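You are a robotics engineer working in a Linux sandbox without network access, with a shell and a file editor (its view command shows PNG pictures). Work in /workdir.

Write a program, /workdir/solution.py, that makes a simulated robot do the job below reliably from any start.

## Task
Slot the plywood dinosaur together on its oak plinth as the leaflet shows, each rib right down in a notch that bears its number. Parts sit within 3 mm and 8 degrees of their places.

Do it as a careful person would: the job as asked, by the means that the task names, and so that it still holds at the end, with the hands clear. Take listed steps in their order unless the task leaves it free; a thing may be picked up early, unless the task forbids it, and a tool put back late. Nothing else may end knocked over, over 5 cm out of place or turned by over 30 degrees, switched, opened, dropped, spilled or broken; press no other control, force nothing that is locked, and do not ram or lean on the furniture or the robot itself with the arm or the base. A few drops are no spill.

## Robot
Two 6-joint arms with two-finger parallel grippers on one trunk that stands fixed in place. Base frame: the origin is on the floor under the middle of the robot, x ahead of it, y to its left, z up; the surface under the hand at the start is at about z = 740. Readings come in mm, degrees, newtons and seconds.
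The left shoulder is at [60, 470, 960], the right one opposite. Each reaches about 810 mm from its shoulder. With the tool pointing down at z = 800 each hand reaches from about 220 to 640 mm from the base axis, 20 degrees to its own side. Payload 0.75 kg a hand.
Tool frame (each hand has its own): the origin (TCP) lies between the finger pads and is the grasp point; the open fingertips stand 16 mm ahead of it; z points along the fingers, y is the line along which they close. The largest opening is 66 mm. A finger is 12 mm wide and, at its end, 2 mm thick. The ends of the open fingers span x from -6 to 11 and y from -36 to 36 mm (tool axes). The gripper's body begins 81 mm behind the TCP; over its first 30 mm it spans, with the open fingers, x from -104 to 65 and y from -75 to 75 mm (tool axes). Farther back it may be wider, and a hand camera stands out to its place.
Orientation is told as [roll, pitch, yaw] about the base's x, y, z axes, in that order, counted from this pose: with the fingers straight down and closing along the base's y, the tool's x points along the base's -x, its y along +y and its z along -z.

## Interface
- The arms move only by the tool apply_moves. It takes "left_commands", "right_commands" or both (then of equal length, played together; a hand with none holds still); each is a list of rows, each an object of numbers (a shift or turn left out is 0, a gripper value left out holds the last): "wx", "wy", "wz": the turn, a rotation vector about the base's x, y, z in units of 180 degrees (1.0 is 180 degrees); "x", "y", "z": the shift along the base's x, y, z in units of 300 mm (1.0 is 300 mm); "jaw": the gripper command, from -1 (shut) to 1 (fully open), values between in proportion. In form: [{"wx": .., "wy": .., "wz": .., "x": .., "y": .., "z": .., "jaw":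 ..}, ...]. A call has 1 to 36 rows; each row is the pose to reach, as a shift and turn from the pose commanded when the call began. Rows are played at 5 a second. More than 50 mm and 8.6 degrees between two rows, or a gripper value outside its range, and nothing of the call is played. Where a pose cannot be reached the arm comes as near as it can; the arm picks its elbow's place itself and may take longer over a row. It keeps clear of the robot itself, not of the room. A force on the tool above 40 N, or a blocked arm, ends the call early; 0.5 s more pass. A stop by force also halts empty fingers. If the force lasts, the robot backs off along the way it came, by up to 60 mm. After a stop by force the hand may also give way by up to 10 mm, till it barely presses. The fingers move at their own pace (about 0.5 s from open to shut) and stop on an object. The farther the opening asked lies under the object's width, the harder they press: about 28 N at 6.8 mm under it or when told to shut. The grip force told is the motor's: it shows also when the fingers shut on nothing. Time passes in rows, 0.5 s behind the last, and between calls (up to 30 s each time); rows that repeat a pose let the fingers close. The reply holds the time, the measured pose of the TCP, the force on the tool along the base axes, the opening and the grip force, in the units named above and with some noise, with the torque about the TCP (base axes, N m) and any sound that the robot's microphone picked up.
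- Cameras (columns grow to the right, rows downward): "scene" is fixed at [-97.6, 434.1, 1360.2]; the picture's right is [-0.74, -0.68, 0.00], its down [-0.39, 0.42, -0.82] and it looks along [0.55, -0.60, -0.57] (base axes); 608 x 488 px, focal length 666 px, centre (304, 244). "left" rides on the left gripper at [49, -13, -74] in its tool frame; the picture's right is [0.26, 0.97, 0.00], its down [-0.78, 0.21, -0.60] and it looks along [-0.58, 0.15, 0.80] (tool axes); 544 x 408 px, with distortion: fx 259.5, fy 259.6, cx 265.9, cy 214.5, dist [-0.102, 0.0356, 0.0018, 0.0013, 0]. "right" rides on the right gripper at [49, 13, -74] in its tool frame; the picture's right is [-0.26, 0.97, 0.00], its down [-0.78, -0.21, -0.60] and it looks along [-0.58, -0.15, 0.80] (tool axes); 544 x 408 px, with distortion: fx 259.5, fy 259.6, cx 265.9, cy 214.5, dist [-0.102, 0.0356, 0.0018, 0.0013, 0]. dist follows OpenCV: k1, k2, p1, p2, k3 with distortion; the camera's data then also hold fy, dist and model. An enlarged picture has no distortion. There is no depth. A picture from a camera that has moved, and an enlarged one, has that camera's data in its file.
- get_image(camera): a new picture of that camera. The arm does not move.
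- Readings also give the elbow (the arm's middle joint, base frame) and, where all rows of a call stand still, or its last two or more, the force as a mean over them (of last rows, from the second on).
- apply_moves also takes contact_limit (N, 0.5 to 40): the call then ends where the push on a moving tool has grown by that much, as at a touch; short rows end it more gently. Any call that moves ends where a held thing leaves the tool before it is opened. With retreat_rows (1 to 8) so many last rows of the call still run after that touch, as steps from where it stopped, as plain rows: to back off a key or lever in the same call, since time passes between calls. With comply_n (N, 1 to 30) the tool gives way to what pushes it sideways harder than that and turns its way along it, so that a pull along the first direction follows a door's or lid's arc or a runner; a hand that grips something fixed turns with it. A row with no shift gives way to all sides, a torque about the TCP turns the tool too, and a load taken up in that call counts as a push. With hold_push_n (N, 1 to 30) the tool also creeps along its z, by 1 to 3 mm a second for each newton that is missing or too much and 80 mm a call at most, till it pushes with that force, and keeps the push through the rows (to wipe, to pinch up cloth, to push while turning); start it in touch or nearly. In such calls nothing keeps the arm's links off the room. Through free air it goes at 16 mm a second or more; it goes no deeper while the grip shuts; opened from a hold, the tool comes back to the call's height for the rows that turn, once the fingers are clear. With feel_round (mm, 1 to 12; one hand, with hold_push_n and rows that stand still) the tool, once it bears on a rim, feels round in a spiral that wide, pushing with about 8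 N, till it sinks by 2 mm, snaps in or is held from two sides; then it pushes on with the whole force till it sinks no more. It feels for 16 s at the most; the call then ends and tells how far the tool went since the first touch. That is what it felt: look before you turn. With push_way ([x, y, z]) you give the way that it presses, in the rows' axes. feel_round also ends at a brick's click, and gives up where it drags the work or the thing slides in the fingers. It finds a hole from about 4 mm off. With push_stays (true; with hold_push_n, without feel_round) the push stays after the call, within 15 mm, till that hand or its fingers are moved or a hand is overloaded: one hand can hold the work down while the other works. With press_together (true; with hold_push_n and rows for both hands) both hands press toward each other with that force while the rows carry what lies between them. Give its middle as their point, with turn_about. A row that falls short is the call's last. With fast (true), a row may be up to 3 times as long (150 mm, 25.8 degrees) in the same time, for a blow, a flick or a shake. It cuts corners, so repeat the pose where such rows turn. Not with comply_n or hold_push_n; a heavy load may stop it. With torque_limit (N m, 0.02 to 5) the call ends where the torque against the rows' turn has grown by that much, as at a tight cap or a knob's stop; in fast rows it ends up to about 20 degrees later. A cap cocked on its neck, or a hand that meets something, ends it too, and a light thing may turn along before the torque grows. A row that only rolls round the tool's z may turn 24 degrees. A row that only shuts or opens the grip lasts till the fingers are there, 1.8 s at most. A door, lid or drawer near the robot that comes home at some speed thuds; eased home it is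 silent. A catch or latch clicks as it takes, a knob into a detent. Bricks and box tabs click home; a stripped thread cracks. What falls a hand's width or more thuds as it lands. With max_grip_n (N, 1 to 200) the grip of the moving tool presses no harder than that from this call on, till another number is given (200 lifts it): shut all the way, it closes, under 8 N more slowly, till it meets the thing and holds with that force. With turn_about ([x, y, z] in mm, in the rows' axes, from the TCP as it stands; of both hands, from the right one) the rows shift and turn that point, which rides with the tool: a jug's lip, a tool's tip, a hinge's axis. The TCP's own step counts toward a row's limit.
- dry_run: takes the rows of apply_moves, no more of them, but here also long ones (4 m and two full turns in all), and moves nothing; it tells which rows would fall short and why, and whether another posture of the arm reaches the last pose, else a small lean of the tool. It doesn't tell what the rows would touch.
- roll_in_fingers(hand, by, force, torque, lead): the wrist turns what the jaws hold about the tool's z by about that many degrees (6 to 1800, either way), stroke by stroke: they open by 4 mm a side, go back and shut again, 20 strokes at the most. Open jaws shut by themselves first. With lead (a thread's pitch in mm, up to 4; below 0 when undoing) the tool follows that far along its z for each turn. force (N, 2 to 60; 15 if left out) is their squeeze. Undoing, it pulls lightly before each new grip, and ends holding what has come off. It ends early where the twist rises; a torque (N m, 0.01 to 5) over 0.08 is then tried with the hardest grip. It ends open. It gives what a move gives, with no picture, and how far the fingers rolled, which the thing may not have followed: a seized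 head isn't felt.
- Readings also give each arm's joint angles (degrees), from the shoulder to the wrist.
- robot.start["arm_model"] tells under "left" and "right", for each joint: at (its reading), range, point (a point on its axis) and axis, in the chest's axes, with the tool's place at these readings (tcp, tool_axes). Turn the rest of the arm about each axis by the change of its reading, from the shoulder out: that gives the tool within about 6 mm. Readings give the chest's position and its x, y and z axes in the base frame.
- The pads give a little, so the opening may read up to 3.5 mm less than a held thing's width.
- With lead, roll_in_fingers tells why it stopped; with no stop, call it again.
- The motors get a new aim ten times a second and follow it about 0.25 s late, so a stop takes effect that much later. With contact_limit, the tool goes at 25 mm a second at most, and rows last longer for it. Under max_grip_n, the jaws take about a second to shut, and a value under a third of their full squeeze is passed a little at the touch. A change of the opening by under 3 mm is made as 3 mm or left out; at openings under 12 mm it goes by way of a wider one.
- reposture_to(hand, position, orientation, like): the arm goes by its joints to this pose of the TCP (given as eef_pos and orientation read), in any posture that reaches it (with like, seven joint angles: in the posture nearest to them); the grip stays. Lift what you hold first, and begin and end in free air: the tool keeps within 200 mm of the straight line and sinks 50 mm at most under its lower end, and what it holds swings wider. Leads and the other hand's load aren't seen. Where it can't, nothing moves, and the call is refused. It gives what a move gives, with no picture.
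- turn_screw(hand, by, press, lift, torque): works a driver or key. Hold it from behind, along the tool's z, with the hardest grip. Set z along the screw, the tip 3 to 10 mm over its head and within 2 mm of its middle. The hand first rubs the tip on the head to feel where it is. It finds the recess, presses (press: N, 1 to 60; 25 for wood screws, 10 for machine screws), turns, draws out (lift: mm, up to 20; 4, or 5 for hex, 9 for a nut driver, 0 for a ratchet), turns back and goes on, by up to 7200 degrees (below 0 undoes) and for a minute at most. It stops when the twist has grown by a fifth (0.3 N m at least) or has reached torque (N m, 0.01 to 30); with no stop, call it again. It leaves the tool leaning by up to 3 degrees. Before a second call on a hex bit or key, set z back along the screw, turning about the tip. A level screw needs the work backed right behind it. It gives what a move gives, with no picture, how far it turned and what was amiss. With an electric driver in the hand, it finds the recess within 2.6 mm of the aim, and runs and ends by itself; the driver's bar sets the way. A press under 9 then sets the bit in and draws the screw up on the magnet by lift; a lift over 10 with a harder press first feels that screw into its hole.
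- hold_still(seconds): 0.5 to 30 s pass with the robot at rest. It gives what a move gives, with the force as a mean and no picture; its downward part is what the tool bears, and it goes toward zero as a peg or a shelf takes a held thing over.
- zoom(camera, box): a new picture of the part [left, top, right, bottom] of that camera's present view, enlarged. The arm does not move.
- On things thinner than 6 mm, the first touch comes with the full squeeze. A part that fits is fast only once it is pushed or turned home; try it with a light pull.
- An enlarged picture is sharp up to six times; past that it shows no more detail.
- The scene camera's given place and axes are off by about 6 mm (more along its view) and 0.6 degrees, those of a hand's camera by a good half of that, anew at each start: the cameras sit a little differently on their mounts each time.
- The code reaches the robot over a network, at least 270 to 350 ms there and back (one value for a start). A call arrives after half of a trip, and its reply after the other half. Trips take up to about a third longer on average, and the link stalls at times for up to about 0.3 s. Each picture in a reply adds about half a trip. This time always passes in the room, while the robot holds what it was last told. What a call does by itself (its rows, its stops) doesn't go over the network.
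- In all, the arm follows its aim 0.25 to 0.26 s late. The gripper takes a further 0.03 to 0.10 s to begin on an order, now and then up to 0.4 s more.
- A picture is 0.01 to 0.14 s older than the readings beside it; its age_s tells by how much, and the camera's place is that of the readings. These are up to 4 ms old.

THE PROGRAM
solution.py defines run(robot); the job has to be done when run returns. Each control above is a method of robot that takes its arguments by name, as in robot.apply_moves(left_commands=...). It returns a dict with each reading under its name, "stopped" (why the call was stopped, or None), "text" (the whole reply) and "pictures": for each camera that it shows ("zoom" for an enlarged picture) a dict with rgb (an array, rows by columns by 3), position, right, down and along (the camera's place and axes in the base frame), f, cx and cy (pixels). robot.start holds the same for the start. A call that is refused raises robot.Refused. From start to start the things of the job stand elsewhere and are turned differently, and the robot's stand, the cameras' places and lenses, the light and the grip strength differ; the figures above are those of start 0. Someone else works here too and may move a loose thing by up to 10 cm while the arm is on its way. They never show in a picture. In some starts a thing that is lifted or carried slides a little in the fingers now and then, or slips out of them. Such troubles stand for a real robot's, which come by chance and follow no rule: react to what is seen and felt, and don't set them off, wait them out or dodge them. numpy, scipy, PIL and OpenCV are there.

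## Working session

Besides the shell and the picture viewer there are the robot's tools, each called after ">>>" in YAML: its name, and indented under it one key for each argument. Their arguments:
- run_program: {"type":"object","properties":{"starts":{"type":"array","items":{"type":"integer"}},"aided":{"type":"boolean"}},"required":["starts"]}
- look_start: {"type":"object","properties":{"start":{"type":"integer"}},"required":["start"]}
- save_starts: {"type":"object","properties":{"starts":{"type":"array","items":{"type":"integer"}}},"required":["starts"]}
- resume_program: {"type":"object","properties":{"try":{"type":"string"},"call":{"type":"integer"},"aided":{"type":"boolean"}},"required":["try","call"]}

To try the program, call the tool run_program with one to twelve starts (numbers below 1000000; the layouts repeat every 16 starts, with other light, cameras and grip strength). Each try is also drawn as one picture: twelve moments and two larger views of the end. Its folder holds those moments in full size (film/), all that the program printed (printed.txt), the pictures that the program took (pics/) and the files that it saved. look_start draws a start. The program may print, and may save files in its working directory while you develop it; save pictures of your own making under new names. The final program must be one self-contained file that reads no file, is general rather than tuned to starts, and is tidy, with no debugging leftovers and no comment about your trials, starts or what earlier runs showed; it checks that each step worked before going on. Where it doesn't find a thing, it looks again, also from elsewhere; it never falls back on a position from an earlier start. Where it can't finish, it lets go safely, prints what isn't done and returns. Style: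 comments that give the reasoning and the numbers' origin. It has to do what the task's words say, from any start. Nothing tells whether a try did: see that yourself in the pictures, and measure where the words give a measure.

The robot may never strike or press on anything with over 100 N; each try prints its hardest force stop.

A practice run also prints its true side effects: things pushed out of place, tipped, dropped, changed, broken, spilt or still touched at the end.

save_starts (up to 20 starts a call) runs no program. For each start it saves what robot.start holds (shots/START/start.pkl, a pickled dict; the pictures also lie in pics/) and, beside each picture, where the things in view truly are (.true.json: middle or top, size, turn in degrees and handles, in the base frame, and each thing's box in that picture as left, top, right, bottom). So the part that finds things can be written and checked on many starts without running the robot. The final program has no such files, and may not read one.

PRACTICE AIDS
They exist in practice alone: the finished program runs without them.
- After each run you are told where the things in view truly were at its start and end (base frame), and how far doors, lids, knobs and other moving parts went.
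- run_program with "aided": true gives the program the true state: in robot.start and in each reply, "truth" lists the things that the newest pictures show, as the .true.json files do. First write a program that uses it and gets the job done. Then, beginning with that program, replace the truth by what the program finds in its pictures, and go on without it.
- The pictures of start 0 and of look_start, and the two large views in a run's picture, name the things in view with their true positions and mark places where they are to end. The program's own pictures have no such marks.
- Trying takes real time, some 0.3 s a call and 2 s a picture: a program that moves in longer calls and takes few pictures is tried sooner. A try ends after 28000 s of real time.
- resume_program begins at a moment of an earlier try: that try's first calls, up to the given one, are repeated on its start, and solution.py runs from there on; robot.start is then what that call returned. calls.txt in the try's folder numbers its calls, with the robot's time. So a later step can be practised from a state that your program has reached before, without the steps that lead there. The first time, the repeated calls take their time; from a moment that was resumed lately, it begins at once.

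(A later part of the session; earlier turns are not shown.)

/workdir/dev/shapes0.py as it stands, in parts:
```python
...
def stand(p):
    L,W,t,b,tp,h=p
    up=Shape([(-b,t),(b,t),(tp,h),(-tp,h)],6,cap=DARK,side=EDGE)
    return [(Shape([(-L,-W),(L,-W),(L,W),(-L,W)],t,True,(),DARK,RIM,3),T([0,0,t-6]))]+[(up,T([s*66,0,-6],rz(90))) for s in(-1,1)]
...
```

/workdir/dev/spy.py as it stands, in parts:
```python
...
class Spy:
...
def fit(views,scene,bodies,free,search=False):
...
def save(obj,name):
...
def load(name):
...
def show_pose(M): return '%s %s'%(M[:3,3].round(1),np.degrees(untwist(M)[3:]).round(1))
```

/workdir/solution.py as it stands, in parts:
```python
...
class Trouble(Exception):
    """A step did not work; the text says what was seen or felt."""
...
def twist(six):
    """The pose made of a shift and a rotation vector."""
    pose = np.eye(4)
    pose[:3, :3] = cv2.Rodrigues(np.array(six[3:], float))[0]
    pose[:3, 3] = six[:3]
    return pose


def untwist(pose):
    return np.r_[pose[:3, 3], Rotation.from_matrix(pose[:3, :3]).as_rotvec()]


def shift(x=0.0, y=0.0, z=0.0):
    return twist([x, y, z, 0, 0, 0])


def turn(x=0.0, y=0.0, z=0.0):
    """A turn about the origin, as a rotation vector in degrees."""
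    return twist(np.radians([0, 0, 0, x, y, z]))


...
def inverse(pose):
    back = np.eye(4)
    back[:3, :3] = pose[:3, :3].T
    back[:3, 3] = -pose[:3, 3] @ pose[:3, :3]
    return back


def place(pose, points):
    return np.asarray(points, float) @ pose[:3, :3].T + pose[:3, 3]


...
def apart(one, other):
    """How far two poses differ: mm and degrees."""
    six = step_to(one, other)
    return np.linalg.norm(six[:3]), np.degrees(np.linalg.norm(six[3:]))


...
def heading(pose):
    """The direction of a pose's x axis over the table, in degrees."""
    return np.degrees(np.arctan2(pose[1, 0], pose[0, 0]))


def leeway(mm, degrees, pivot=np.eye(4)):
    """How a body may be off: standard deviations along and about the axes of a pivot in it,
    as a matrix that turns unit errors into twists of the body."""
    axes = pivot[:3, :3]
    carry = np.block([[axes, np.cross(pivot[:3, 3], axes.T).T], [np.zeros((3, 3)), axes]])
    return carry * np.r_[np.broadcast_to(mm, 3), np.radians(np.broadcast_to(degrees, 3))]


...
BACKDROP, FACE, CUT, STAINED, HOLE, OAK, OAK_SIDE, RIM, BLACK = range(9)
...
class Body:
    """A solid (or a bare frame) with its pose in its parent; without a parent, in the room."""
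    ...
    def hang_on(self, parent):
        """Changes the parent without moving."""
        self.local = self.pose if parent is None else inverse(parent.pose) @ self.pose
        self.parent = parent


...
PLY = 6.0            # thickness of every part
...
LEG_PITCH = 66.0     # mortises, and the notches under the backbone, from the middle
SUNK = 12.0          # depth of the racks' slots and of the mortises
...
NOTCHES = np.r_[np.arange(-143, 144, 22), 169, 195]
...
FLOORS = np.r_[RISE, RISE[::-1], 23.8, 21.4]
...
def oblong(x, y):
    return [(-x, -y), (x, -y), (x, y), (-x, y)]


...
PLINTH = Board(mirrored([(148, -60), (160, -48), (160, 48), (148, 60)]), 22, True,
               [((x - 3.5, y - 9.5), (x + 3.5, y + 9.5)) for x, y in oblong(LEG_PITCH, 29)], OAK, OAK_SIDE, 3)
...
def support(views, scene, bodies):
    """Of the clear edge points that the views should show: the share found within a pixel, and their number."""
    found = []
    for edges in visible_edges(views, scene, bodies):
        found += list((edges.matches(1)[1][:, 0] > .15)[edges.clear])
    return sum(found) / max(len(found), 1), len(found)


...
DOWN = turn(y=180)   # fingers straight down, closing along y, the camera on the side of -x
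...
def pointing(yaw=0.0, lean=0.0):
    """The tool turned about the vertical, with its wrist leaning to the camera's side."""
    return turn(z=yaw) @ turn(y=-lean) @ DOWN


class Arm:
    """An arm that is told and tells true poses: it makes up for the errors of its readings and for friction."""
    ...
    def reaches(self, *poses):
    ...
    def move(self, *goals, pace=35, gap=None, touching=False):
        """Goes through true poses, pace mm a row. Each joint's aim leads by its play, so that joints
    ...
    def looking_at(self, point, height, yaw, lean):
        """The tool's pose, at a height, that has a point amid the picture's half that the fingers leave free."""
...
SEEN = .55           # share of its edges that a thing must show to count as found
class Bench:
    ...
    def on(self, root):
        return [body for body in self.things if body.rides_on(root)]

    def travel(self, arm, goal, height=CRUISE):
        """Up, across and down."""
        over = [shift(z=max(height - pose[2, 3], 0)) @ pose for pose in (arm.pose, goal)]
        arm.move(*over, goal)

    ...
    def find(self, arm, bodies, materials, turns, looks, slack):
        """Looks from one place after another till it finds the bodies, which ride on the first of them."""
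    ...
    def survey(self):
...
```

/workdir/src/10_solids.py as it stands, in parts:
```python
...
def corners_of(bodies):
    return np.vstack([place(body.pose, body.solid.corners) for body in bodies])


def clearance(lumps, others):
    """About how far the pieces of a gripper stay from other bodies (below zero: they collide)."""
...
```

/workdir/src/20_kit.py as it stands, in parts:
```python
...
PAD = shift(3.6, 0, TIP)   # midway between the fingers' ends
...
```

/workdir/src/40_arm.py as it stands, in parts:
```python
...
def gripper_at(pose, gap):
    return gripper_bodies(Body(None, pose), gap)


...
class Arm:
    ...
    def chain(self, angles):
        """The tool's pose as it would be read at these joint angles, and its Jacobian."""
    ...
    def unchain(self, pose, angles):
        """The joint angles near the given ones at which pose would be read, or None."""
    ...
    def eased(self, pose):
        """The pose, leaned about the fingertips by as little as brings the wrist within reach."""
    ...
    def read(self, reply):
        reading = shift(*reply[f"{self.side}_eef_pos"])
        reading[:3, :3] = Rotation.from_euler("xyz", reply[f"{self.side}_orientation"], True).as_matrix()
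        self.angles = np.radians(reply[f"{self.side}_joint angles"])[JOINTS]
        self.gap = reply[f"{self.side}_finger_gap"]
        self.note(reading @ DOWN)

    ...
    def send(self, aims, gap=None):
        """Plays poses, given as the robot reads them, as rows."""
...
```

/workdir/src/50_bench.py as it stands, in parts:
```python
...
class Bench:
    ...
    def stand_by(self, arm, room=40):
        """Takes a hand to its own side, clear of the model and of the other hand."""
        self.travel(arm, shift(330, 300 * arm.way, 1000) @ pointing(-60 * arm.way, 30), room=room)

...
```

```bash
cd /workdir; cat > build.sh <<'EOF'
#!/bin/bash
# ./build.sh [dev tail files]; without tails: the final program, with the #DEV lines left out
cd /workdir
if [ $# -eq 0 ]; then cat src/*.py | grep -v '#DEV' > solution.py; else cat src/*.py "$@" > solution.py; fi
python3 -m py_compile solution.py
EOF
cat > src/60_job.py <<'EOF'
# ---------------------------------------------------------------- grips and seats

FLIP = turn(z=180)   # all parts but the backbone look the same when turned round
AJAR = 13.0          # the opening round a part: 3.5 mm a side, and slim enough between ribs 22 mm apart
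STANDOFF = 45.0      # the fingers come in, and draw back, by this much along their own length


def size_of(part):
    return int(part.name[-1])


def grips_at(x, z, leans):
    """Poses of the tool in a part's frame, from both sides, with the fingers' ends at x, z."""
    return [side @ shift(x, 0, z) @ pointing(0, lean) @ inverse(PAD) for lean in leans for side in (np.eye(4), FLIP)]


def seating_grips(part):
    """Grips from above that keep the fingers off the joint, best first. More lean gives more reach."""
    if part.name == "backbone":
        return grips_at(0, 50, (0, 20, 40))
    if part.name == "leg frame":
        return grips_at(0, 77, (0, 15, 30, 45))
    if part.name == "spike":
        return grips_at(-14, 33, (35, 50, 20))
    return grips_at(0, part.solid.box[1, 1] - 18, (20, 35, 5, 50))


def passing_grips(part):
    """Grips from the side that leave the top free for the other hand."""
    if part.name == "backbone":
        return grips_at(-55, 45, (60,))
    if part.name == "leg frame":
        return grips_at(-22, 77, (75, 60))
    if part.name == "spike":
        return grips_at(-14, 33, (60, 70))
    return grips_at(-5.8 - 2.75 * size_of(part), 16 + 5 * size_of(part), (60, 70))


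class Seat(Body):
    """Where a part belongs. The mouths are the points of the part that enter first; they
    can touch nothing while the part is higher than clear."""

    def __init__(self, name, local, parent, mouths, clear):
        super().__init__(None, local, parent, name)
        self.mouths, self.clear, self.part = np.array(mouths, float), clear, None


def seats_on(plinth, backbone):
    """The leaflet's steps 2 to 6. The ribs go in from the ends toward the middle, so that
    the fingers never have a taller rib beside them."""
    seats = [Seat("leg frame", shift(x, 0, -SUNK) @ turn(z=90), plinth, [(-29, 0, 0), (29, 0, 0)], SUNK + 2)
             for x in (-LEG_PITCH, LEG_PITCH)]
    # The floors of the legs' notches are 88 mm over their feet, the roofs of the backbone's at 34 mm.
    seats.append(Seat("backbone", shift(z=88 - 34 - SUNK), plinth, [(-LEG_PITCH, 0, 24), (LEG_PITCH, 0, 24)], 26))
    for notch in (*range(7), *range(13, 6, -1), 14, 15):
        size = min(notch + 1, 14 - notch)
        name, roof = (f"rib {size}", 18 + 6 * size) if notch < 14 else ("spike", 22)
        seats.append(Seat(name, shift(NOTCHES[notch], 0, FLOORS[notch] - roof) @ turn(z=90), backbone,
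                          [(0, 0, roof - 10)], 26))
    return seats


# ---------------------------------------------------------------- the job

class Job(Bench):
    """Picks the parts, passes them from hand to hand where needed, and slots them in."""

    def prepare(self):
        self.survey()
        self.plinth = Body(PLINTH, shift(z=self.table + 22), name="plinth")
        self.seats = seats_on(self.plinth, self.backbone)
        self.find_plinth(self.right)

    def find_plinth(self, arm):
        """Finds the plinth with all that stands on it. Its x axis runs toward the tail."""
        plinth = self.plinth
        bodies = [plinth] + [body for body in self.on(plinth) if body is not plinth]
        plinth.local = shift(z=self.table + 22)
        looks = [(self.stand.pose[:3, 3] + (x, y, 0), 1060, 0, 0) for x in (-130, -220) for y in (0, -120, 120)]
        tail = round(heading(self.stand.pose))
        self.find(arm, bodies, (OAK,), range(tail - 90, tail + 90, 5), looks, leeway(12, 4))
        plinth.local = shift(*plinth.pose[:2, 3], self.table + 22) @ turn(z=heading(plinth.pose))

    def room_for(self, arm, poses, part, gap=AJAR):
        """How far the gripper would stay from the table and from all things but the part."""
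        others = [body for body in self.things if body is not part]
        grippers = [gripper_at(arm.eased(pose), gap) for pose in poses]
        return min(min(clearance(lumps, others), corners_of(lumps)[:, 2].min() - self.table) for lumps in grippers)

    def way_round(self, arm, part, grip, seat):
        """Which way round the arm can seat a part held in this grip, or None. It has to reach the seat
        with the camera on the robot's side, and the fingers have to fit in beside what is there."""
        for flip in [np.eye(4)] if part is self.backbone else [np.eye(4), FLIP]:
            pose = seat.pose @ flip @ grip
            if ((part is self.backbone or pose[0, 0] < 0) and arm.reaches(pose)
                    and arm.reaches(shift(z=seat.clear + 10) @ pose)
                    and self.room_for(arm, [pose, shift(z=15) @ pose], part) > 0):
                return flip
        return None

    def grips_for(self, arm, part, seat):
        """The grips in which this arm should take the part: for seating it, or else for passing it on."""
        grips = seating_grips(part)
        fitting = {who: [rank for rank, grip in enumerate(grips) if self.way_round(who, part, grip, seat) is not None]
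                   for who in (self.right, self.left)}
        # The right arm does the seating unless the left gets by with a much better grip.
        best = {who: min(ranks, default=np.inf) // 4 for who, ranks in fitting.items() if ranks}
        if not best:
            raise Trouble(f"neither arm can seat the {part.name}")
        return [grips[rank] for rank in fitting[arm] if min(best, key=best.get) is arm] + passing_grips(part)

    def take(self, arm, part, grip, gap, slack):
        """From the standoff: looks at the part, goes in along the fingers and grips it."""
        view = self.view(arm, corners_of([part]))
        fit([view], self.things, [part], {part: slack}, search=True)
        if support([view], self.things, [part])[0] < SEEN:
            raise Trouble(f"the {part.name} is not where it was")
        goal = part.pose @ grip
        arm.move(goal @ shift(z=-25), pace=12, gap=gap)
        arm.move(goal, pace=10, touching=True)
        miss = untwist(inverse(arm.eased(goal)) @ arm.pose)
        print("   take miss", miss[:3], np.degrees(miss[3:]))  #DEV
        if np.linalg.norm(miss[:3]) > 5:
            raise Trouble(f"the fingers do not get round the {part.name}")
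        arm.grip(0)
        if not PLY - 2 < arm.gap < PLY + 2:
            raise Trouble(f"the fingers closed to {arm.gap} mm on the {part.name}")

    def hold(self, arm, part):
        """Books the part as held. The pads set it square and in the middle between them."""
        part.hang_on(arm.hand)
        pad = inverse(part.local) @ PAD
        axis = np.cross(pad[:3, 1], (0, np.sign(pad[1, 1]), 0))
        square = shift(pad[0, 3], 0, pad[2, 3]) @ twist([0, 0, 0, *axis]) @ shift(*-pad[:3, 3]) @ pad
        part.local, arm.held = PAD @ inverse(square), part

    def pick(self, arm, part, seat):
        for grip in self.grips_for(arm, part, seat):
            pose = part.pose @ grip
            lifts = [shift(z=height) @ pose for height in (0, 12, 25, 40)]
            if (arm.reaches(pose, ease=5) and arm.reaches(pose @ shift(z=-STANDOFF), ease=8)
                    and self.room_for(arm, lifts, part) > .5):
                break
        else:
            raise Trouble(f"there is no room to grip the {part.name}")
        self.travel(arm, pose @ shift(z=-STANDOFF), AJAR)
        self.take(arm, part, grip, AJAR, leeway((2.5, 1.2, .8), (1.5, .5, .5)))
        self.hold(arm, part)
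        arm.move(shift(z=20) @ arm.pose, pace=7, touching=True)

    def meeting(self, giver, grips):
        """The giver's pose and the taker's grip for a handover beside the left rack, with 5 mm between
        the grippers. The least turn of the giver's hand comes first."""
        part, taker = giver.held, giver.partner
        middle = shift(*-part.solid.corners.mean(0))
        x, y = self.racks[self.left].pose[:2, 3] + (-70, -120)
        stances = [turn(z=yaw) @ turn(y=pitch) @ middle for yaw in range(0, 360, 30) for pitch in (0, -25, 25)]
        stances.sort(key=lambda stance: apart(stance @ inverse(part.local), giver.pose)[1])
        for grip in grips:
            giving = gripper_at(inverse(part.local), 20)
            if min(clearance(gripper_at(grip @ shift(z=-back), 20), giving) for back in (0, 20, STANDOFF)) < 5:
                continue
            for height, stance in itertools.product((950, 1000), stances):
                mine, other = (shift(x, y, height) @ stance @ hand for hand in (inverse(part.local), grip))
                if (all(arm.reaches(pose @ shift(z=-back)) for arm, pose in ((giver, mine), (taker, other))
                        for back in (0, STANDOFF))
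                        and min(self.room_for(giver, [mine], part), self.room_for(taker, [other], part)) > 25):
                    return mine, grip
        raise Trouble(f"there is no way to pass the {part.name} on")

    def hand_over(self, giver, seat):
        part, taker = giver.held, giver.partner
        pose, grip = self.meeting(giver, self.grips_for(taker, part, seat))
        self.travel(giver, pose)
        standoff = part.pose @ grip @ shift(z=-STANDOFF)
        self.travel(taker, standoff @ shift(z=-50), 20, room=10)
        taker.move(standoff, pace=25)
        self.take(taker, part, grip, 20, leeway((2, 1.5, 2), (1, 3, 1), inverse(part.local) @ PAD @ part.local))
        giver.held = None
        self.hold(taker, part)
        giver.grip(20)
        giver.move(giver.pose @ shift(z=-30), giver.pose @ shift(z=-100), pace=20, touching=True)

    def face(self, arm, part):
        """Takes the arm's camera to face a part that the other hand holds, as near and as squarely as it can."""
        middle = corners_of([part]).mean(0)
        normal = part.pose[:3, 1] * np.sign(part.pose[:3, 1] @ (middle - arm.pivots[0]))
        yaw = np.degrees(np.arctan2(normal[1], normal[0]))
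        stations = itertools.product((60, 75, 90, 110, 130), (0, 20, -20, 40, -40, 60, -60))
        for height, aslant in sorted(stations, key=lambda station: station[0] + abs(station[1])):
            pose = arm.looking_at(middle, middle[2] + height, yaw + aslant, 60)
            lumps = gripper_at(pose, 66)
            if (arm.reaches(pose) and self.room_for(arm, [pose], None, 66) > 30
                    and clearance(lumps, arm.partner.bodies) > 45):
                return self.travel(arm, pose, 66, room=10)
        raise Trouble(f"the {arm.side} camera cannot face the {part.name}")

    def inspect(self, arm, own):
        """Measures how the part lies in the fingers: edge-on in the hand's own view, face-on in the other's."""
        part, other = arm.held, arm.partner
        self.face(other, part)
        view = self.view(other, np.vstack([corners_of([part]), place(arm.pose, [(0, 0, -5)])]))
        pad = inverse(part.local) @ PAD
        fit([view], self.things, [part], {part: leeway((3, .5, 3), (.3, 3, .3), pad)}, search=True)
        fit([view, own], self.things, [part, *arm.bodies[:2]],
            {part: leeway((2, .3, 2), (.7, 2, .7), pad), other.hand: leeway(1, .15)})
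        if support([view], self.things, [part])[0] < SEEN:
            raise Trouble(f"the {part.name} does not lie in the fingers as it should")

    def check_model(self, view, seat):
        """Fits the plinth, and the slack of the joints on it, to a view."""
        free = {self.plinth: leeway((2, 2, 1), (.2, .2, .6))}
        for other in self.seats[:3]:
            if other.part:
                free[other.part] = leeway((.6, .3, .2), (.6, .2, .3))
        bodies = self.on(self.plinth)
        fit([view], self.things, bodies, free)
        return support([view], self.things, bodies)[0] > SEEN

    def lower(self, arm, seat, target):
        """Lines the part up over its seat and lowers it in short steps; the soft arm falls behind where
        the part meets something. Returns how high it stuck."""
        part = arm.held

        def go(height, touching=False):
            arm.move(shift(z=height) @ target @ inverse(part.local), pace=5, touching=touching)
            print("    at %5.1f" % height, (place(inverse(target) @ part.pose, seat.mouths) - seat.mouths - (0, 0, height)).ravel(), np.degrees(untwist(inverse(target) @ part.pose)[3:]), SPY.last[arm.side + "_force"])  #DEV
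            return place(inverse(target) @ part.pose, seat.mouths) - seat.mouths

        for _ in range(3):
            go(seat.clear + 4)
            if np.abs(go(seat.clear)[:, :2]).max() < .5:
                break
            go(seat.clear + 12)
            go(seat.clear + 8)
        for height in np.linspace(seat.clear, -4, 6)[1:]:
            reached = go(height, touching=True)[:, 2].max()
            if reached > height + 2.5:
                break
        return reached

    def insert(self, arm, seat):
        part = arm.held
        flip = self.way_round(arm, part, inverse(part.local), seat)
        pose = seat.pose @ flip @ inverse(part.local)
        spot = place(seat.pose, seat.mouths.mean(0))
        height = corners_of(self.on(self.plinth))[:, 2].max() + part.solid.box[1, 1] + 25
        self.travel(arm, arm.looking_at(spot, max(height, 930), heading(pose @ inverse(DOWN)), 0))
        own = self.view(arm)
        if not self.check_model(own, seat):
            raise Trouble("the plinth has moved")
        self.inspect(arm, own)
        self.travel(arm, shift(z=seat.clear + 9) @ seat.pose @ flip @ inverse(part.local))
        around = place(seat.pose, [(x, y, seat.mouths[0, 2]) for x, y in oblong(50, 50)])
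        own = self.view(arm, np.vstack([corners_of([part]), around]))
        fit([own], self.things, [part], {part: leeway((.5, .3, .5), .4, inverse(part.local) @ PAD)})
        if not self.check_model(own, seat):
            raise Trouble("the plinth has moved")
        stuck = self.lower(arm, seat, seat.pose @ flip)
        if stuck > 2:
            raise Trouble(f"the {part.name} sticks {stuck:.0f} mm over its seat")
        arm.held, seat.part = None, part
        part.parent, part.local = seat.parent, seat.local @ flip
        arm.grip(AJAR)
        arm.move(arm.pose @ shift(z=-STANDOFF), pace=12, touching=True)
        view = self.view(arm, np.vstack([corners_of([part]), around]))
        self.check_model(view, seat)
        fit([view], self.things, [part], {part: leeway(1, 1.5, shift(*seat.mouths.mean(0)))})

    def fill(self, seat):
        if seat.name == "backbone":
            arm, part = self.right, self.backbone
        else:
            choice = [(arm, part) for arm, rack in self.racks.items() for part in self.parts
                      if part.name == seat.name and part.parent is rack]
            arm, part = min(choice, key=lambda pair: apart(pair[1].pose, seat.pose)[0])
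        self.pick(arm, part, seat)
        if self.way_round(arm, part, inverse(part.local), seat) is None:
            self.hand_over(arm, seat)
            arm = arm.partner
        self.insert(arm, seat)


EOF
cat > dev/t5.py <<'EOF'
def run(robot):
    global SPY
    SPY=robot=Spy(robot); t=_tm.time()
    b=Job(robot); b.prepare()
    print('survey',robot.n,'calls',robot.t,'s; real',_tm.time()-t)
    for arm in(b.left,b.right): print(arm.side,'play',np.degrees(arm.play))
    print([p.name for p in b.parts],show_pose(b.plinth.pose))
    b.stand_by(b.right)
    save(b,'s0.pkl'); print('saved at',robot.n)
    for k,seat in enumerate(b.seats[:4]):
        print('=== seat',k,seat.name); b.fill(seat); save(b,'s%d.pkl'%(k+1)); print('saved',k+1,'at',robot.n,'t',robot.t,'real',_tm.time()-t)
EOF
./build.sh dev/spy.py dev/t5.py
```

```text
(no output)
```

>>> run_program:
  starts: [0]

```text
start 0: the program crashed; ended at 212 s after 75 calls; force stops 0; side effects: wd legs0 is still touched; picture: runs/012_start0/film.png
truly, at the start (base frame, mm): oak plinth middle [410.0, -139.0, 751.0], turned 90.0 degrees; leg frame middle [535.0, 155.0, 796.0], turned 0.0 degrees; leg frame middle [535.0, -495.0, 796.0], turned 0.0 degrees; dinosaur backbone middle [515.0, -179.0, 785.0], turned -90.0 degrees; size one rib middle [325.0, 155.0, 778.0], turned 0.0 degrees; size two rib middle [295.0, -495.0, 783.0], turned 0.0 degrees; size three rib middle [415.0, 155.0, 787.0], turned 0.0 degrees; size four rib middle [385.0, -495.0, 792.0], turned 0.0 degrees; size five rib middle [385.0, 155.0, 796.0], turned 0.0 degrees; size six rib middle [505.0, -495.0, 801.0], turned 0.0 degrees; size seven rib middle [475.0, 155.0, 805.0], turned 0.0 degrees; size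 seven rib middle [445.0, -495.0, 805.0], turned 0.0 degrees; size six rib middle [505.0, 155.0, 801.0], turned 0.0 degrees; size five rib middle [475.0, -495.0, 796.0], turned 0.0 degrees; size four rib middle [445.0, 155.0, 792.0], turned 0.0 degrees; size three rib middle [415.0, -495.0, 787.0], turned 0.0 degrees
truly, at the end (base frame, mm): oak plinth middle [410.0, -139.0, 751.0], turned 90.0 degrees; leg frame middle [410.0, -72.0, 815.0], turned 89.0 degrees; leg frame middle [535.0, -495.0, 796.0], turned 0.0 degrees; dinosaur backbone middle [515.0, -179.0, 785.0], turned -90.0 degrees; size one rib middle [325.0, 155.0, 778.0], turned 0.0 degrees; size two rib middle [295.0, -495.0, 783.0], turned 0.0 degrees; size three rib middle [415.0, 155.0, 787.0], turned 0.0 degrees; size four rib middle [385.0, -495.0, 792.0], turned 0.0 degrees; size five rib middle [385.0, 155.0, 796.0], turned 0.0 degrees; size six rib middle [505.0, -495.0, 801.0], turned 0.0 degrees; size seven rib middle [475.0, 155.0, 805.0], turned 0.0 degrees; size seven rib middle [445.0, -495.0, 805.0], turned 0.0 degrees; size six rib middle [505.0, 155.0, 801.0], turned 0.0 degrees; size five rib middle [475.0, -495.0, 796.0], turned 0.0 degrees; size four rib middle [445.0, 155.0, 792.0], turned 0.0 degrees; size three rib middle [415.0, -495.0, 787.0], turned 0.0 degrees
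762.2] [  0.    0.  -89.2]
saved at 49
=== seat 0 leg frame
  fit64@51 S | leg frame d=[0.1 0.2 0.2] [0.1 0.  0.1] sup 0.90/102 0.1s
   take miss [ 0.06  0.8  -0.16] [-0.42  0.09 -0.09]
  fit65@57 | plinth d=[-0.4  0.3 -0.4] [-0.  -0.  -0.2] sup 0.82/287 0.1s
  fit66@59 S | leg frame d=[-0.6  0.5 -0.4] [ 0.1  0.1 -0.1] sup 0.91/137 0.1s
  fit67@59 | leg frame d=[-0.3  0.1  0.1] [-0.   0.1 -0.1] |  d=[ 0.1 -0.2  0.3] [ 0.  0. -0.] sup 0.90/184 0.85/62 0.2s
  fit68@62 | leg frame d=[ 0.1 -0.4 -0. ] [-0.1 -0.   0.2] sup 0.79/63 0.1s
  fit69@62 | plinth d=[-0.4  0.3  0.3] [ 0.  0. -0.] sup 1.00/44 0.0s
    at  18.0 [-0.35 -1.71  0.29 -0.36 -1.61  0.06] [-0.28  0.23  0.1 ] [-1.4, 7.2, 0.6]
    at  14.0 [ 0.26  2.2  -1.63  0.26  1.97 -1.69] [ 0.36  0.06 -0.22] [0.6, -6.8, -0.1]
    at  26.0 [ 1.1  -3.69 -9.56  1.1  -3.82 -9.39] [-1.27 -0.17 -0.13] [-0.3, 1.3, -0.9]
    at  22.0 [ 0.6  -0.12 -2.78  0.6  -0.05 -2.63] [ 0.23 -0.16  0.06] [1.0, -8.7, -3.5]
    at  18.0 [-0.11  0.06  2.71 -0.11 -0.13  2.79] [-0.26 -0.08 -0.19] [-0.4, 0.8, -1.9]
    at  14.0 [-1.19  2.44 10.63 -1.19  2.71 10.43] [0.99 0.2  0.27] [-0.2, 3.7, 1.0]
    at  26.0 [-0.49 -0.34 -5.25 -0.49 -0.33 -5.38] [-0.23  0.12  0.01] [0.7, -7.3, -1.6]
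    at  22.0 [ 1.28 -2.64 -6.82  1.28 -2.89 -6.43] [-0.59 -0.38 -0.25] [0.3, -2.2, -2.0]
    at  18.0 [-0.66 -0.26  4.59 -0.66 -0.1   4.35] [0.21 0.24 0.17] [-0.9, 3.9, -0.9]
    at  14.0 [-0.65  2.91  6.9  -0.65  2.96  6.81] [0.86 0.09 0.05] [0.4, 0.6, 0.0]
    at  26.0 [ 0.48 -3.46 -8.85  0.48 -3.48 -8.78] [-1.15 -0.07 -0.01] [0.4, 5.2, -0.9]
    at  22.0 [ 0.55  2.24 -1.22  0.55  2.35 -0.97] [ 0.46 -0.25  0.1 ] [2.0, -7.6, -3.1]
    at  10.4 [ 0.51 -0.23  4.76  0.51 -0.59  4.81] [ 0.14 -0.05 -0.36] [-0.6, 1.8, -0.4]
Traceback (most recent call last):
  File "solution.py", line 1331, in run
    print('=== seat',k,seat.name); b.fill(seat); save(b,'s%d.pkl'%(k+1)); print('saved',k+1,'at',robot.n,'t',robot.t,'real',_tm.time()-t)
                                   ~~~~~~^^^^^^
  File "solution.py", line 1253, in fill
    self.insert(arm, seat)
    ~~~~~~~~~~~^^^^^^^^^^^
  File "solution.py", line 1233, in insert
    raise Trouble(f"the {part.name} sticks {stuck:.0f} mm over its seat")
<run_path>.Trouble: the leg frame sticks 15 mm over its seat
```

```bash
cd /workdir; grep -v fit runs/012_start0/printed.txt | head; tail -22 runs/012_start0/calls.txt
```

```text
survey 48 calls 144.7 s; real 125.58853483200073
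left play [0.03 0.93 0.53 0.02 0.31 0.12]
right play [0.   0.95 0.3  0.26 0.14 0.03]
['spike', 'rib 1', 'rib 2', 'rib 5', 'rib 3', 'rib 4', 'rib 7', 'rib 6', 'leg frame', 'rib 2', 'spike', 'rib 1', 'rib 4', 'rib 3', 'rib 7', 'rib 5', 'rib 6', 'leg frame'] [ 413.7 -135.2  762.2] [  0.    0.  -89.2]
saved at 49
=== seat 0 leg frame
   take miss [ 0.06  0.8  -0.16] [-0.42  0.09 -0.09]
    at  18.0 [-0.35 -1.71  0.29 -0.36 -1.61  0.06] [-0.28  0.23  0.1 ] [-1.4, 7.2, 0.6]
    at  14.0 [ 0.26  2.2  -1.63  0.26  1.97 -1.69] [ 0.36  0.06 -0.22] [0.6, -6.8, -0.1]
    at  26.0 [ 1.1  -3.69 -9.56  1.1  -3.82 -9.39] [-1.27 -0.17 -0.13] [-0.3, 1.3, -0.9]
54 162.6 s apply_moves
55 164.8 s apply_moves
56 171.8 s apply_moves
57 172.1 s zoom
58 175.9 s apply_moves
59 176.2 s zoom
60 180.3 s apply_moves
61 184.8 s apply_moves
62 185.1 s zoom
63 187.5 s apply_moves
64 189.4 s apply_moves
65 191.9 s apply_moves
66 193.9 s apply_moves
67 195.8 s apply_moves
68 197.9 s apply_moves
69 199.8 s apply_moves
70 201.6 s apply_moves
71 203.4 s apply_moves
72 205.5 s apply_moves
73 207.6 s apply_moves
74 209.7 s apply_moves
75 212.0 s apply_moves
```

```bash
cd /workdir; cat > dev/t6.py <<'EOF'
def run(robot):
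    global SPY
    SPY=robot=Spy(robot); t=_tm.time()
    b=load('/workdir/runs/012_start0/s0.pkl'); L,R=b.left,b.right
    for a in (L,R): a.read(robot.start)
    np.set_printoptions(formatter={'float':lambda v:'%5.2f'%v})
    b.travel(R,shift(410,-72,900)@pointing(0,0))
    q=R.unchain(R.aim,R.angles)
    def go(tag,*offs):
        q0=R.angles; R.send([R.chain(q+np.radians([0,o,0,0,0,0]))[0] for o in offs]); r=SPY.last
        print(tag,offs,'dq',np.degrees(R.angles-q0),'e',np.degrees(R.unchain(R.aim,R.angles)-R.angles),r['right_force'])
    go('a',3); go('a',3); go('a',-3); go('a',-3); go('a',0); go('a',0)
    for n in (1,2,3,5,8):
        go('n',*[2]*n,.8); go('n',*[-2]*n,-.8)
    go('r',0); 
    for k in range(1,5): go('s',1+.5*(k-1),*[1+.5*k]*3,.5*k)
    for k in range(3,-1,-1): go('s',-1+.5*(k+1),*[-1+.5*k]*3,.5*k)
EOF
./build.sh dev/spy.py dev/t6.py
```

```text
(no output)
```

>>> resume_program:
  try: "runs/012_start0"
  call: 49

```text
start 0: the program ran to its end; ended at 200 s after 27 calls; force stops 0; side effects: none; picture: runs/013_start0/film.png
truly, at the start (base frame, mm): oak plinth middle [410.0, -139.0, 751.0], turned 90.0 degrees; leg frame middle [535.0, 155.0, 796.0], turned 0.0 degrees; leg frame middle [535.0, -495.0, 796.0], turned 0.0 degrees; dinosaur backbone middle [515.0, -179.0, 785.0], turned -90.0 degrees; size one rib middle [325.0, 155.0, 778.0], turned 0.0 degrees; size two rib middle [295.0, -495.0, 783.0], turned 0.0 degrees; size three rib middle [415.0, 155.0, 787.0], turned 0.0 degrees; size four rib middle [385.0, -495.0, 792.0], turned 0.0 degrees; size five rib middle [385.0, 155.0, 796.0], turned 0.0 degrees; size six rib middle [505.0, -495.0, 801.0], turned 0.0 degrees; size seven rib middle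 [475.0, 155.0, 805.0], turned 0.0 degrees; size seven rib middle [445.0, -495.0, 805.0], turned 0.0 degrees; size six rib middle [505.0, 155.0, 801.0], turned 0.0 degrees; size five rib middle [475.0, -495.0, 796.0], turned 0.0 degrees; size four rib middle [445.0, 155.0, 792.0], turned 0.0 degrees; size three rib middle [415.0, -495.0, 787.0], turned 0.0 degrees
truly, at the end (base frame, mm): oak plinth middle [410.0, -139.0, 751.0], turned 90.0 degrees; leg frame middle [535.0, 155.0, 796.0], turned 0.0 degrees; leg frame middle [535.0, -495.0, 796.0], turned 0.0 degrees; dinosaur backbone middle [515.0, -179.0, 785.0], turned -90.0 degrees; size one rib middle [325.0, 155.0, 778.0], turned 0.0 degrees; size two rib middle [295.0, -495.0, 783.0], turned 0.0 degrees; size three rib middle [415.0, 155.0, 787.0], turned 0.0 degrees; size four rib middle [385.0, -495.0, 792.0], turned 0.0 degrees; size five rib middle [385.0, 155.0, 796.0], turned 0.0 degrees; size six rib middle [505.0, -495.0, 801.0], turned 0.0 degrees; size seven rib middle [475.0, 155.0, 805.0], turned 0.0 degrees; size seven rib middle [445.0, -495.0, 805.0], turned 0.0 degrees; size six rib middle [505.0, 155.0, 801.0], turned 0.0 degrees; size five rib middle [475.0, -495.0, 796.0], turned 0.0 degrees; size four rib middle [445.0, 155.0, 792.0], turned 0.0 degrees; size three rib middle [415.0, -495.0, 787.0], turned 0.0 degrees
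 -0.03] e [ 0.13  1.59 -1.70 -0.19  1.13  0.04] [-2.0, -2.1, 1.5]
a (0,) dq [-0.00  0.24  0.02  0.04  0.16 -0.01] e [ 0.13  1.35 -1.72 -0.23  0.97  0.04] [-4.0, -4.6, 0.1]
n (2, 0.8) dq [ 0.03  1.40 -0.03 -0.08  0.13  0.05] e [ 0.10  0.75 -1.69 -0.15  0.84 -0.00] [-1.3, -2.3, 0.0]
n (-2, -0.8) dq [-0.02 -0.33 -0.02  0.17 -0.16 -0.05] e [ 0.12 -0.52 -1.67 -0.33  1.00  0.05] [1.1, 2.8, -1.2]
n (2, 2, 0.8) dq [-0.01  0.31  0.29 -0.01  0.04 -0.00] e [ 0.13  0.77 -1.96 -0.31  0.97  0.06] [-3.5, -3.3, -1.2]
n (-2, -2, -0.8) dq [ 0.04 -0.69 -0.33 -0.16  0.10  0.07] e [ 0.09 -0.14 -1.63 -0.16  0.86 -0.02] [1.4, 2.0, 0.3]
n (2, 2, 2, 0.8) dq [-0.01  1.51 -0.49  0.13  0.38 -0.05] e [ 0.10 -0.05 -1.14 -0.29  0.48  0.03] [-1.0, -0.5, -1.0]
n (-2, -2, -2, -0.8) dq [ 0.04 -1.41 -0.07 -0.22 -0.13  0.10] e [ 0.06 -0.25 -1.07 -0.06  0.61 -0.07] [2.1, 1.8, -0.3]
n (2, 2, 2, 2, 2, 0.8) dq [-0.05  1.06  0.03  0.04  0.11 -0.06] e [ 0.11  0.30 -1.10 -0.10  0.50 -0.01] [2.7, 3.1, 0.6]
n (-2, -2, -2, -2, -2, -0.8) dq [ 0.06 -1.80  0.55  0.21 -0.40  0.12] e [ 0.04  0.49 -1.65 -0.31  0.89 -0.13] [-1.2, 0.0, -0.8]
n (2, 2, 2, 2, 2, 2, 2, 2, 0.8) dq [-0.01  1.97 -0.38 -0.03  0.33  0.09] e [ 0.06  0.12 -1.27 -0.28  0.56 -0.21] [0.1, -1.4, -0.2]
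n (-2, -2, -2, -2, -2, -2, -2, -2, -0.8) dq [-0.00 -1.47  0.00 -0.09 -0.16 -0.38] e [ 0.06 -0.00 -1.27 -0.19  0.72  0.16] [0.9, 1.7, -0.9]
r (0,) dq [ 0.02 -0.00  0.01 -0.08 -0.07  0.04] e [ 0.04  0.80 -1.28 -0.12  0.79  0.12] [-2.5, -1.7, -0.9]
s (1.0, 1.5, 1.5, 1.5, 0.5) dq [ 0.04  0.71  0.13 -0.00 -0.05  0.04] e [-0.00  0.59 -1.40 -0.11  0.84  0.08] [-1.1, -1.3, -0.4]
s (1.5, 2.0, 2.0, 2.0, 1.0) dq [-0.00  0.49  0.10 -0.01  0.05  0.00] e [-0.00  0.60 -1.50 -0.10  0.79  0.08] [-4.5, -4.0, -0.5]
s (2.0, 2.5, 2.5, 2.5, 1.5) dq [-0.01  0.62 -0.05 -0.03 -0.07 -0.01] e [ 0.01  0.47 -1.45 -0.07  0.86  0.09] [1.4, 0.9, 0.6]
s (2.5, 3.0, 3.0, 3.0, 2.0) dq [ 0.02  0.53  0.02 -0.01  0.09  0.02] e [-0.01  0.44 -1.47 -0.06  0.77  0.07] [1.1, 0.8, 0.8]
s (1.0, 0.5, 0.5, 0.5, 1.5) dq [-0.02 -0.02 -0.06  0.29  0.06 -0.10] e [ 0.01 -0.03 -1.41 -0.35  0.72  0.17] [-0.1, -0.6, -0.9]
s (0.5, 0.0, 0.0, 0.0, 1.0) dq [-0.00 -0.28  0.07 -0.25 -0.12  0.06] e [ 0.01 -0.25 -1.48 -0.10  0.84  0.10] [2.2, 3.0, -0.4]
s (0.0, -0.5, -0.5, -0.5, 0.5) dq [-0.02 -0.55  0.18  0.24 -0.22 -0.07] e [ 0.04 -0.20 -1.66 -0.33  1.06  0.18] [3.7, 5.5, 0.3]
s (-0.5, -1.0, -1.0, -1.0, 0.0) dq [ 0.03 -0.45 -0.19 -0.10  0.30  0.05] e [ 0.01 -0.24 -1.47 -0.23  0.76  0.12] [1.2, 2.1, -1.1]
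```

```bash
cd /workdir; cat > dev/t6.py <<'EOF'
_send=Arm.send
def send(self,aims,gap=None):
    q0=self.angles; _send(self,aims,gap)
    if len(aims)<9:
        print('      q aims',*[np.degrees(self.unchain(a,q0)-q0)[:3] for a in aims],'got',np.degrees(self.angles-q0))
Arm.send=send
def run(robot):
    global SPY,DRAW
    SPY=robot=Spy(robot); t=_tm.time()
    b=load('/workdir/runs/012_start0/s0.pkl'); L,R=b.left,b.right
    for a in (L,R): a.read(robot.start)
    np.set_printoptions(formatter={'float':lambda v:'%5.2f'%v})
    try: b.fill(b.seats[0])
    except Trouble as e: print(e)
    print('.'*2500)
EOF
./build.sh dev/spy.py dev/t6.py
```

```text
(no output)
```

>>> resume_program:
  try: "runs/012_start0"
  call: 49

```text
start 0: the program ran to its end; ended at 213 s after 26 calls; force stops 0; side effects: wd legs0 is still touched; picture: runs/014_start0/film.png
truly, at the start (base frame, mm): oak plinth middle [410.0, -139.0, 751.0], turned 90.0 degrees; leg frame middle [535.0, 155.0, 796.0], turned 0.0 degrees; leg frame middle [535.0, -495.0, 796.0], turned 0.0 degrees; dinosaur backbone middle [515.0, -179.0, 785.0], turned -90.0 degrees; size one rib middle [325.0, 155.0, 778.0], turned 0.0 degrees; size two rib middle [295.0, -495.0, 783.0], turned 0.0 degrees; size three rib middle [415.0, 155.0, 787.0], turned 0.0 degrees; size four rib middle [385.0, -495.0, 792.0], turned 0.0 degrees; size five rib middle [385.0, 155.0, 796.0], turned 0.0 degrees; size six rib middle [505.0, -495.0, 801.0], turned 0.0 degrees; size seven rib middle [475.0, 155.0, 805.0], turned 0.0 degrees; size seven rib middle [445.0, -495.0, 805.0], turned 0.0 degrees; size six rib middle [505.0, 155.0, 801.0], turned 0.0 degrees; size five rib middle [475.0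, -495.0, 796.0], turned 0.0 degrees; size four rib middle [445.0, 155.0, 792.0], turned 0.0 degrees; size three rib middle [415.0, -495.0, 787.0], turned 0.0 degrees
truly, at the end (base frame, mm): oak plinth middle [410.0, -139.0, 751.0], turned 90.0 degrees; leg frame middle [411.0, -73.0, 818.0], turned 90.0 degrees; leg frame middle [535.0, -495.0, 796.0], turned 0.0 degrees; dinosaur backbone middle [515.0, -179.0, 785.0], turned -90.0 degrees; size two rib middle [295.0, -495.0, 783.0], turned 0.0 degrees; size three rib middle [415.0, 155.0, 787.0], turned 0.0 degrees; size four rib middle [385.0, -495.0, 792.0], turned 0.0 degrees; size five rib middle [385.0, 155.0, 796.0], turned 0.0 degrees; size six rib middle [505.0, -495.0, 801.0], turned 0.0 degrees; size seven rib middle [475.0, 155.0, 805.0], turned 0.0 degrees; size seven rib middle [445.0, -495.0, 805.0], turned 0.0 degrees; size six rib middle [505.0, 155.0, 801.0], turned 0.0 degrees; size five rib middle [475.0, -495.0, 796.0], turned 0.0 degrees; size four rib middle [445.0, 155.0, 792.0], turned 0.0 degrees; size three rib middle [415.0, -495.0, 787.0], turned 0.0 degrees; size two rib middle [355.0, 155.0, 783.0], turned 0.0 degrees
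................................................................................................................................................................................................................................................................................................................................................................................................................................................................................................................................................................................................................................................................................................................................................................................................................................................................................................................................................................................................................................................................................................................................................................................................................................................................................................................................................................................................................................................................................................................................................................................................................................................................................................................................................................................................................................................................................................................................................................................................................................................................................................................................................................................................................................................................................................................................................................................................................................................................................................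...................................................................................................
```

```bash
cd /workdir; tail -30 runs/014_start0/printed.txt | cut -c1-260
```

```text
  fit5@62 | leg frame d=[ 0.00 -0.00  0.00] [ 0.10  0.00  0.10] sup 0.83/64 0.1s
  fit6@62 | plinth d=[-0.30  0.30  0.30] [ 0.00  0.00 -0.00] sup 0.97/58 0.0s
      q aims [-0.00  1.09 -2.72] [-0.17  2.27 -4.83] [-0.17  2.27 -4.83] [-0.17  2.27 -4.83] [-0.14  1.36 -4.33] got [-0.09  1.23 -2.13  0.24  0.54 -0.04]
    at  18.0 [ 0.29 -0.18  0.28  0.29 -0.15  0.11] [-0.16  0.16  0.03] [1.5, -4.1, -0.5]
      q aims [-0.08  1.04 -2.69] [-0.15  1.43 -2.75] [-0.15  1.43 -2.75] [-0.15  1.43 -2.75] [-0.12  0.53 -2.26] got [-0.01  0.42 -0.13 -0.01 -0.55  0.32]
    at  14.0 [ 0.88  1.78 -0.58  0.88  1.42 -0.44] [-0.01 -0.14 -0.36] [2.0, -6.3, -1.3]
      q aims [-0.12 -0.81 -1.64] [-0.14 -1.30 -1.45] [-0.17 -1.79 -1.28] [-0.20 -2.27 -1.13] [-0.20 -2.27 -1.13] [-0.20 -2.27 -1.13] [-0.17 -1.36 -1.63] got [-0.03 -0.54  0.78  0.35  0.59 -1.08]
    at  26.0 [ 1.13 -4.88 -11.34  1.13 -4.82 -11.10] [-1.37 -0.23  0.07] [-0.5, 3.9, -1.7]
      q aims [-0.14 -1.64 -3.13] [-0.16 -1.84 -3.38] [-0.18 -2.02 -3.65] [-0.18 -2.02 -3.65] [-0.18 -2.02 -3.65] [-0.17 -1.24 -2.87] got [-0.09 -0.17 -0.49 -0.10 -0.29  0.81]
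    at  22.0 [-0.19 -0.13 -3.08 -0.19 -0.07 -2.94] [ 0.10 -0.13  0.06] [1.4, -9.2, -4.1]
      q aims [-0.06 -0.21 -2.79] [-0.00 -0.03 -2.83] [-0.00 -0.03 -2.83] [-0.00 -0.03 -2.83] [-0.03 -0.91 -2.40] got [-0.02  0.10 -0.13 -0.34  0.20 -0.30]
    at  18.0 [-1.34 -0.62  2.29 -1.34 -0.61  2.04] [-0.27  0.25  0.02] [0.1, 1.7, -2.0]
      q aims [ 0.01 -0.14 -2.68] [ 0.05  0.13 -2.69] [ 0.09  0.39 -2.70] [ 0.09  0.39 -2.70] [ 0.09  0.39 -2.70] [ 0.06 -0.48 -2.28] got [ 0.01 -0.09 -0.56  0.51 -0.25  0.69]
    at  14.0 [-0.55  3.46  7.88 -0.55  3.67  8.04] [ 1.18 -0.15  0.21] [1.2, -3.1, -1.6]
      q aims [ 0.08 -1.32 -1.20] [ 0.13 -2.14 -0.22] [ 0.13 -2.14 -0.22] [ 0.13 -2.14 -0.22] [ 0.11 -1.24 -0.69] got [ 0.02 -0.15  1.30 -0.21  0.40 -0.75]
    at  26.0 [ 0.08 -4.44 -8.13  0.08 -4.19 -8.09] [-0.80 -0.05  0.24] [2.0, -6.5, -2.4]
      q aims [ 0.09 -1.90 -2.72] [ 0.11 -1.96 -3.01] [ 0.13 -2.01 -3.31] [ 0.13 -2.01 -3.31] [ 0.13 -2.01 -3.31] [ 0.12 -1.23 -2.53] got [ 0.08 -0.61 -0.17 -0.02 -0.60  0.23]
    at  22.0 [ 0.80  1.84  2.12  0.80  1.53  2.25] [ 0.32 -0.13 -0.31] [1.2, -5.3, -1.7]
      q aims [ 0.03  0.28 -2.85] [ 0.01  0.72 -3.06] [-0.02  1.17 -3.28] [-0.02  1.17 -3.28] [-0.02  1.17 -3.28] [-0.00  0.28 -2.82] got [-0.02  0.14 -0.48 -0.30  0.47  0.29]
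    at  18.0 [-0.94  2.25  9.46 -0.94  2.31  9.05] [ 0.77  0.41  0.05] [-0.1, -2.7, -0.2]
      q aims [ 0.02  1.03 -2.78] [ 0.02  1.43 -2.80] [ 0.01  1.85 -2.84] [ 0.00  2.27 -2.90] [ 0.00  2.27 -2.90] [ 0.00  2.27 -2.90] [ 0.01  1.36 -2.40] got [ 0.01  1.21 -0.15  0.03 -0.43  0.26]
    at  14.0 [ 0.33  1.32  0.45  0.33  1.07  0.48] [ 0.10 -0.03 -0.24] [-0.2, -1.1, 0.4]
      q aims [-0.01 -0.76 -1.75] [-0.02 -1.22 -1.60] [-0.03 -1.68 -1.46] [-0.05 -2.13 -1.34] [-0.05 -2.13 -1.34] [-0.05 -2.13 -1.34] [-0.03 -1.22 -1.83] got [ 0.02 -0.23  0.34  0.43  0.65 -1.27]
    at  26.0 [ 0.90 -4.53 -11.33  0.90 -4.35 -11.19] [-1.31 -0.13  0.18] [-0.5, 0.5, -1.7]
      q aims [-0.06 -1.85 -2.33] [-0.08 -2.15 -2.40] [-0.12 -2.44 -2.66] [-0.12 -2.44 -2.66] [-0.12 -2.44 -2.66] [-0.10 -1.63 -2.26] got [ 0.00 -0.96 -0.10 -0.27 -0.57  0.64]
    at  22.0 [ 0.22  2.86  3.36  0.22  2.56  3.28] [ 0.43  0.08 -0.29] [-0.6, 2.9, -1.2]
      q aims [-0.11  0.24 -2.65] [-0.13  0.77 -2.72] [-0.15  1.31 -2.82] [-0.17  1.86 -2.94] [-0.17  1.86 -2.94] [-0.17  1.86 -2.94] [-0.15  0.98 -2.48] got [-0.03  0.81 -0.23 -0.14  0.33  1.08]
    at  10.4 [-0.39  1.05  8.74 -0.39  1.30  8.52] [ 0.79  0.22  0.25] [-0.1, 1.2, 0.7]
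the leg frame sticks 19 mm over its seat
....................................................................................................................................................................................................................................................................
```

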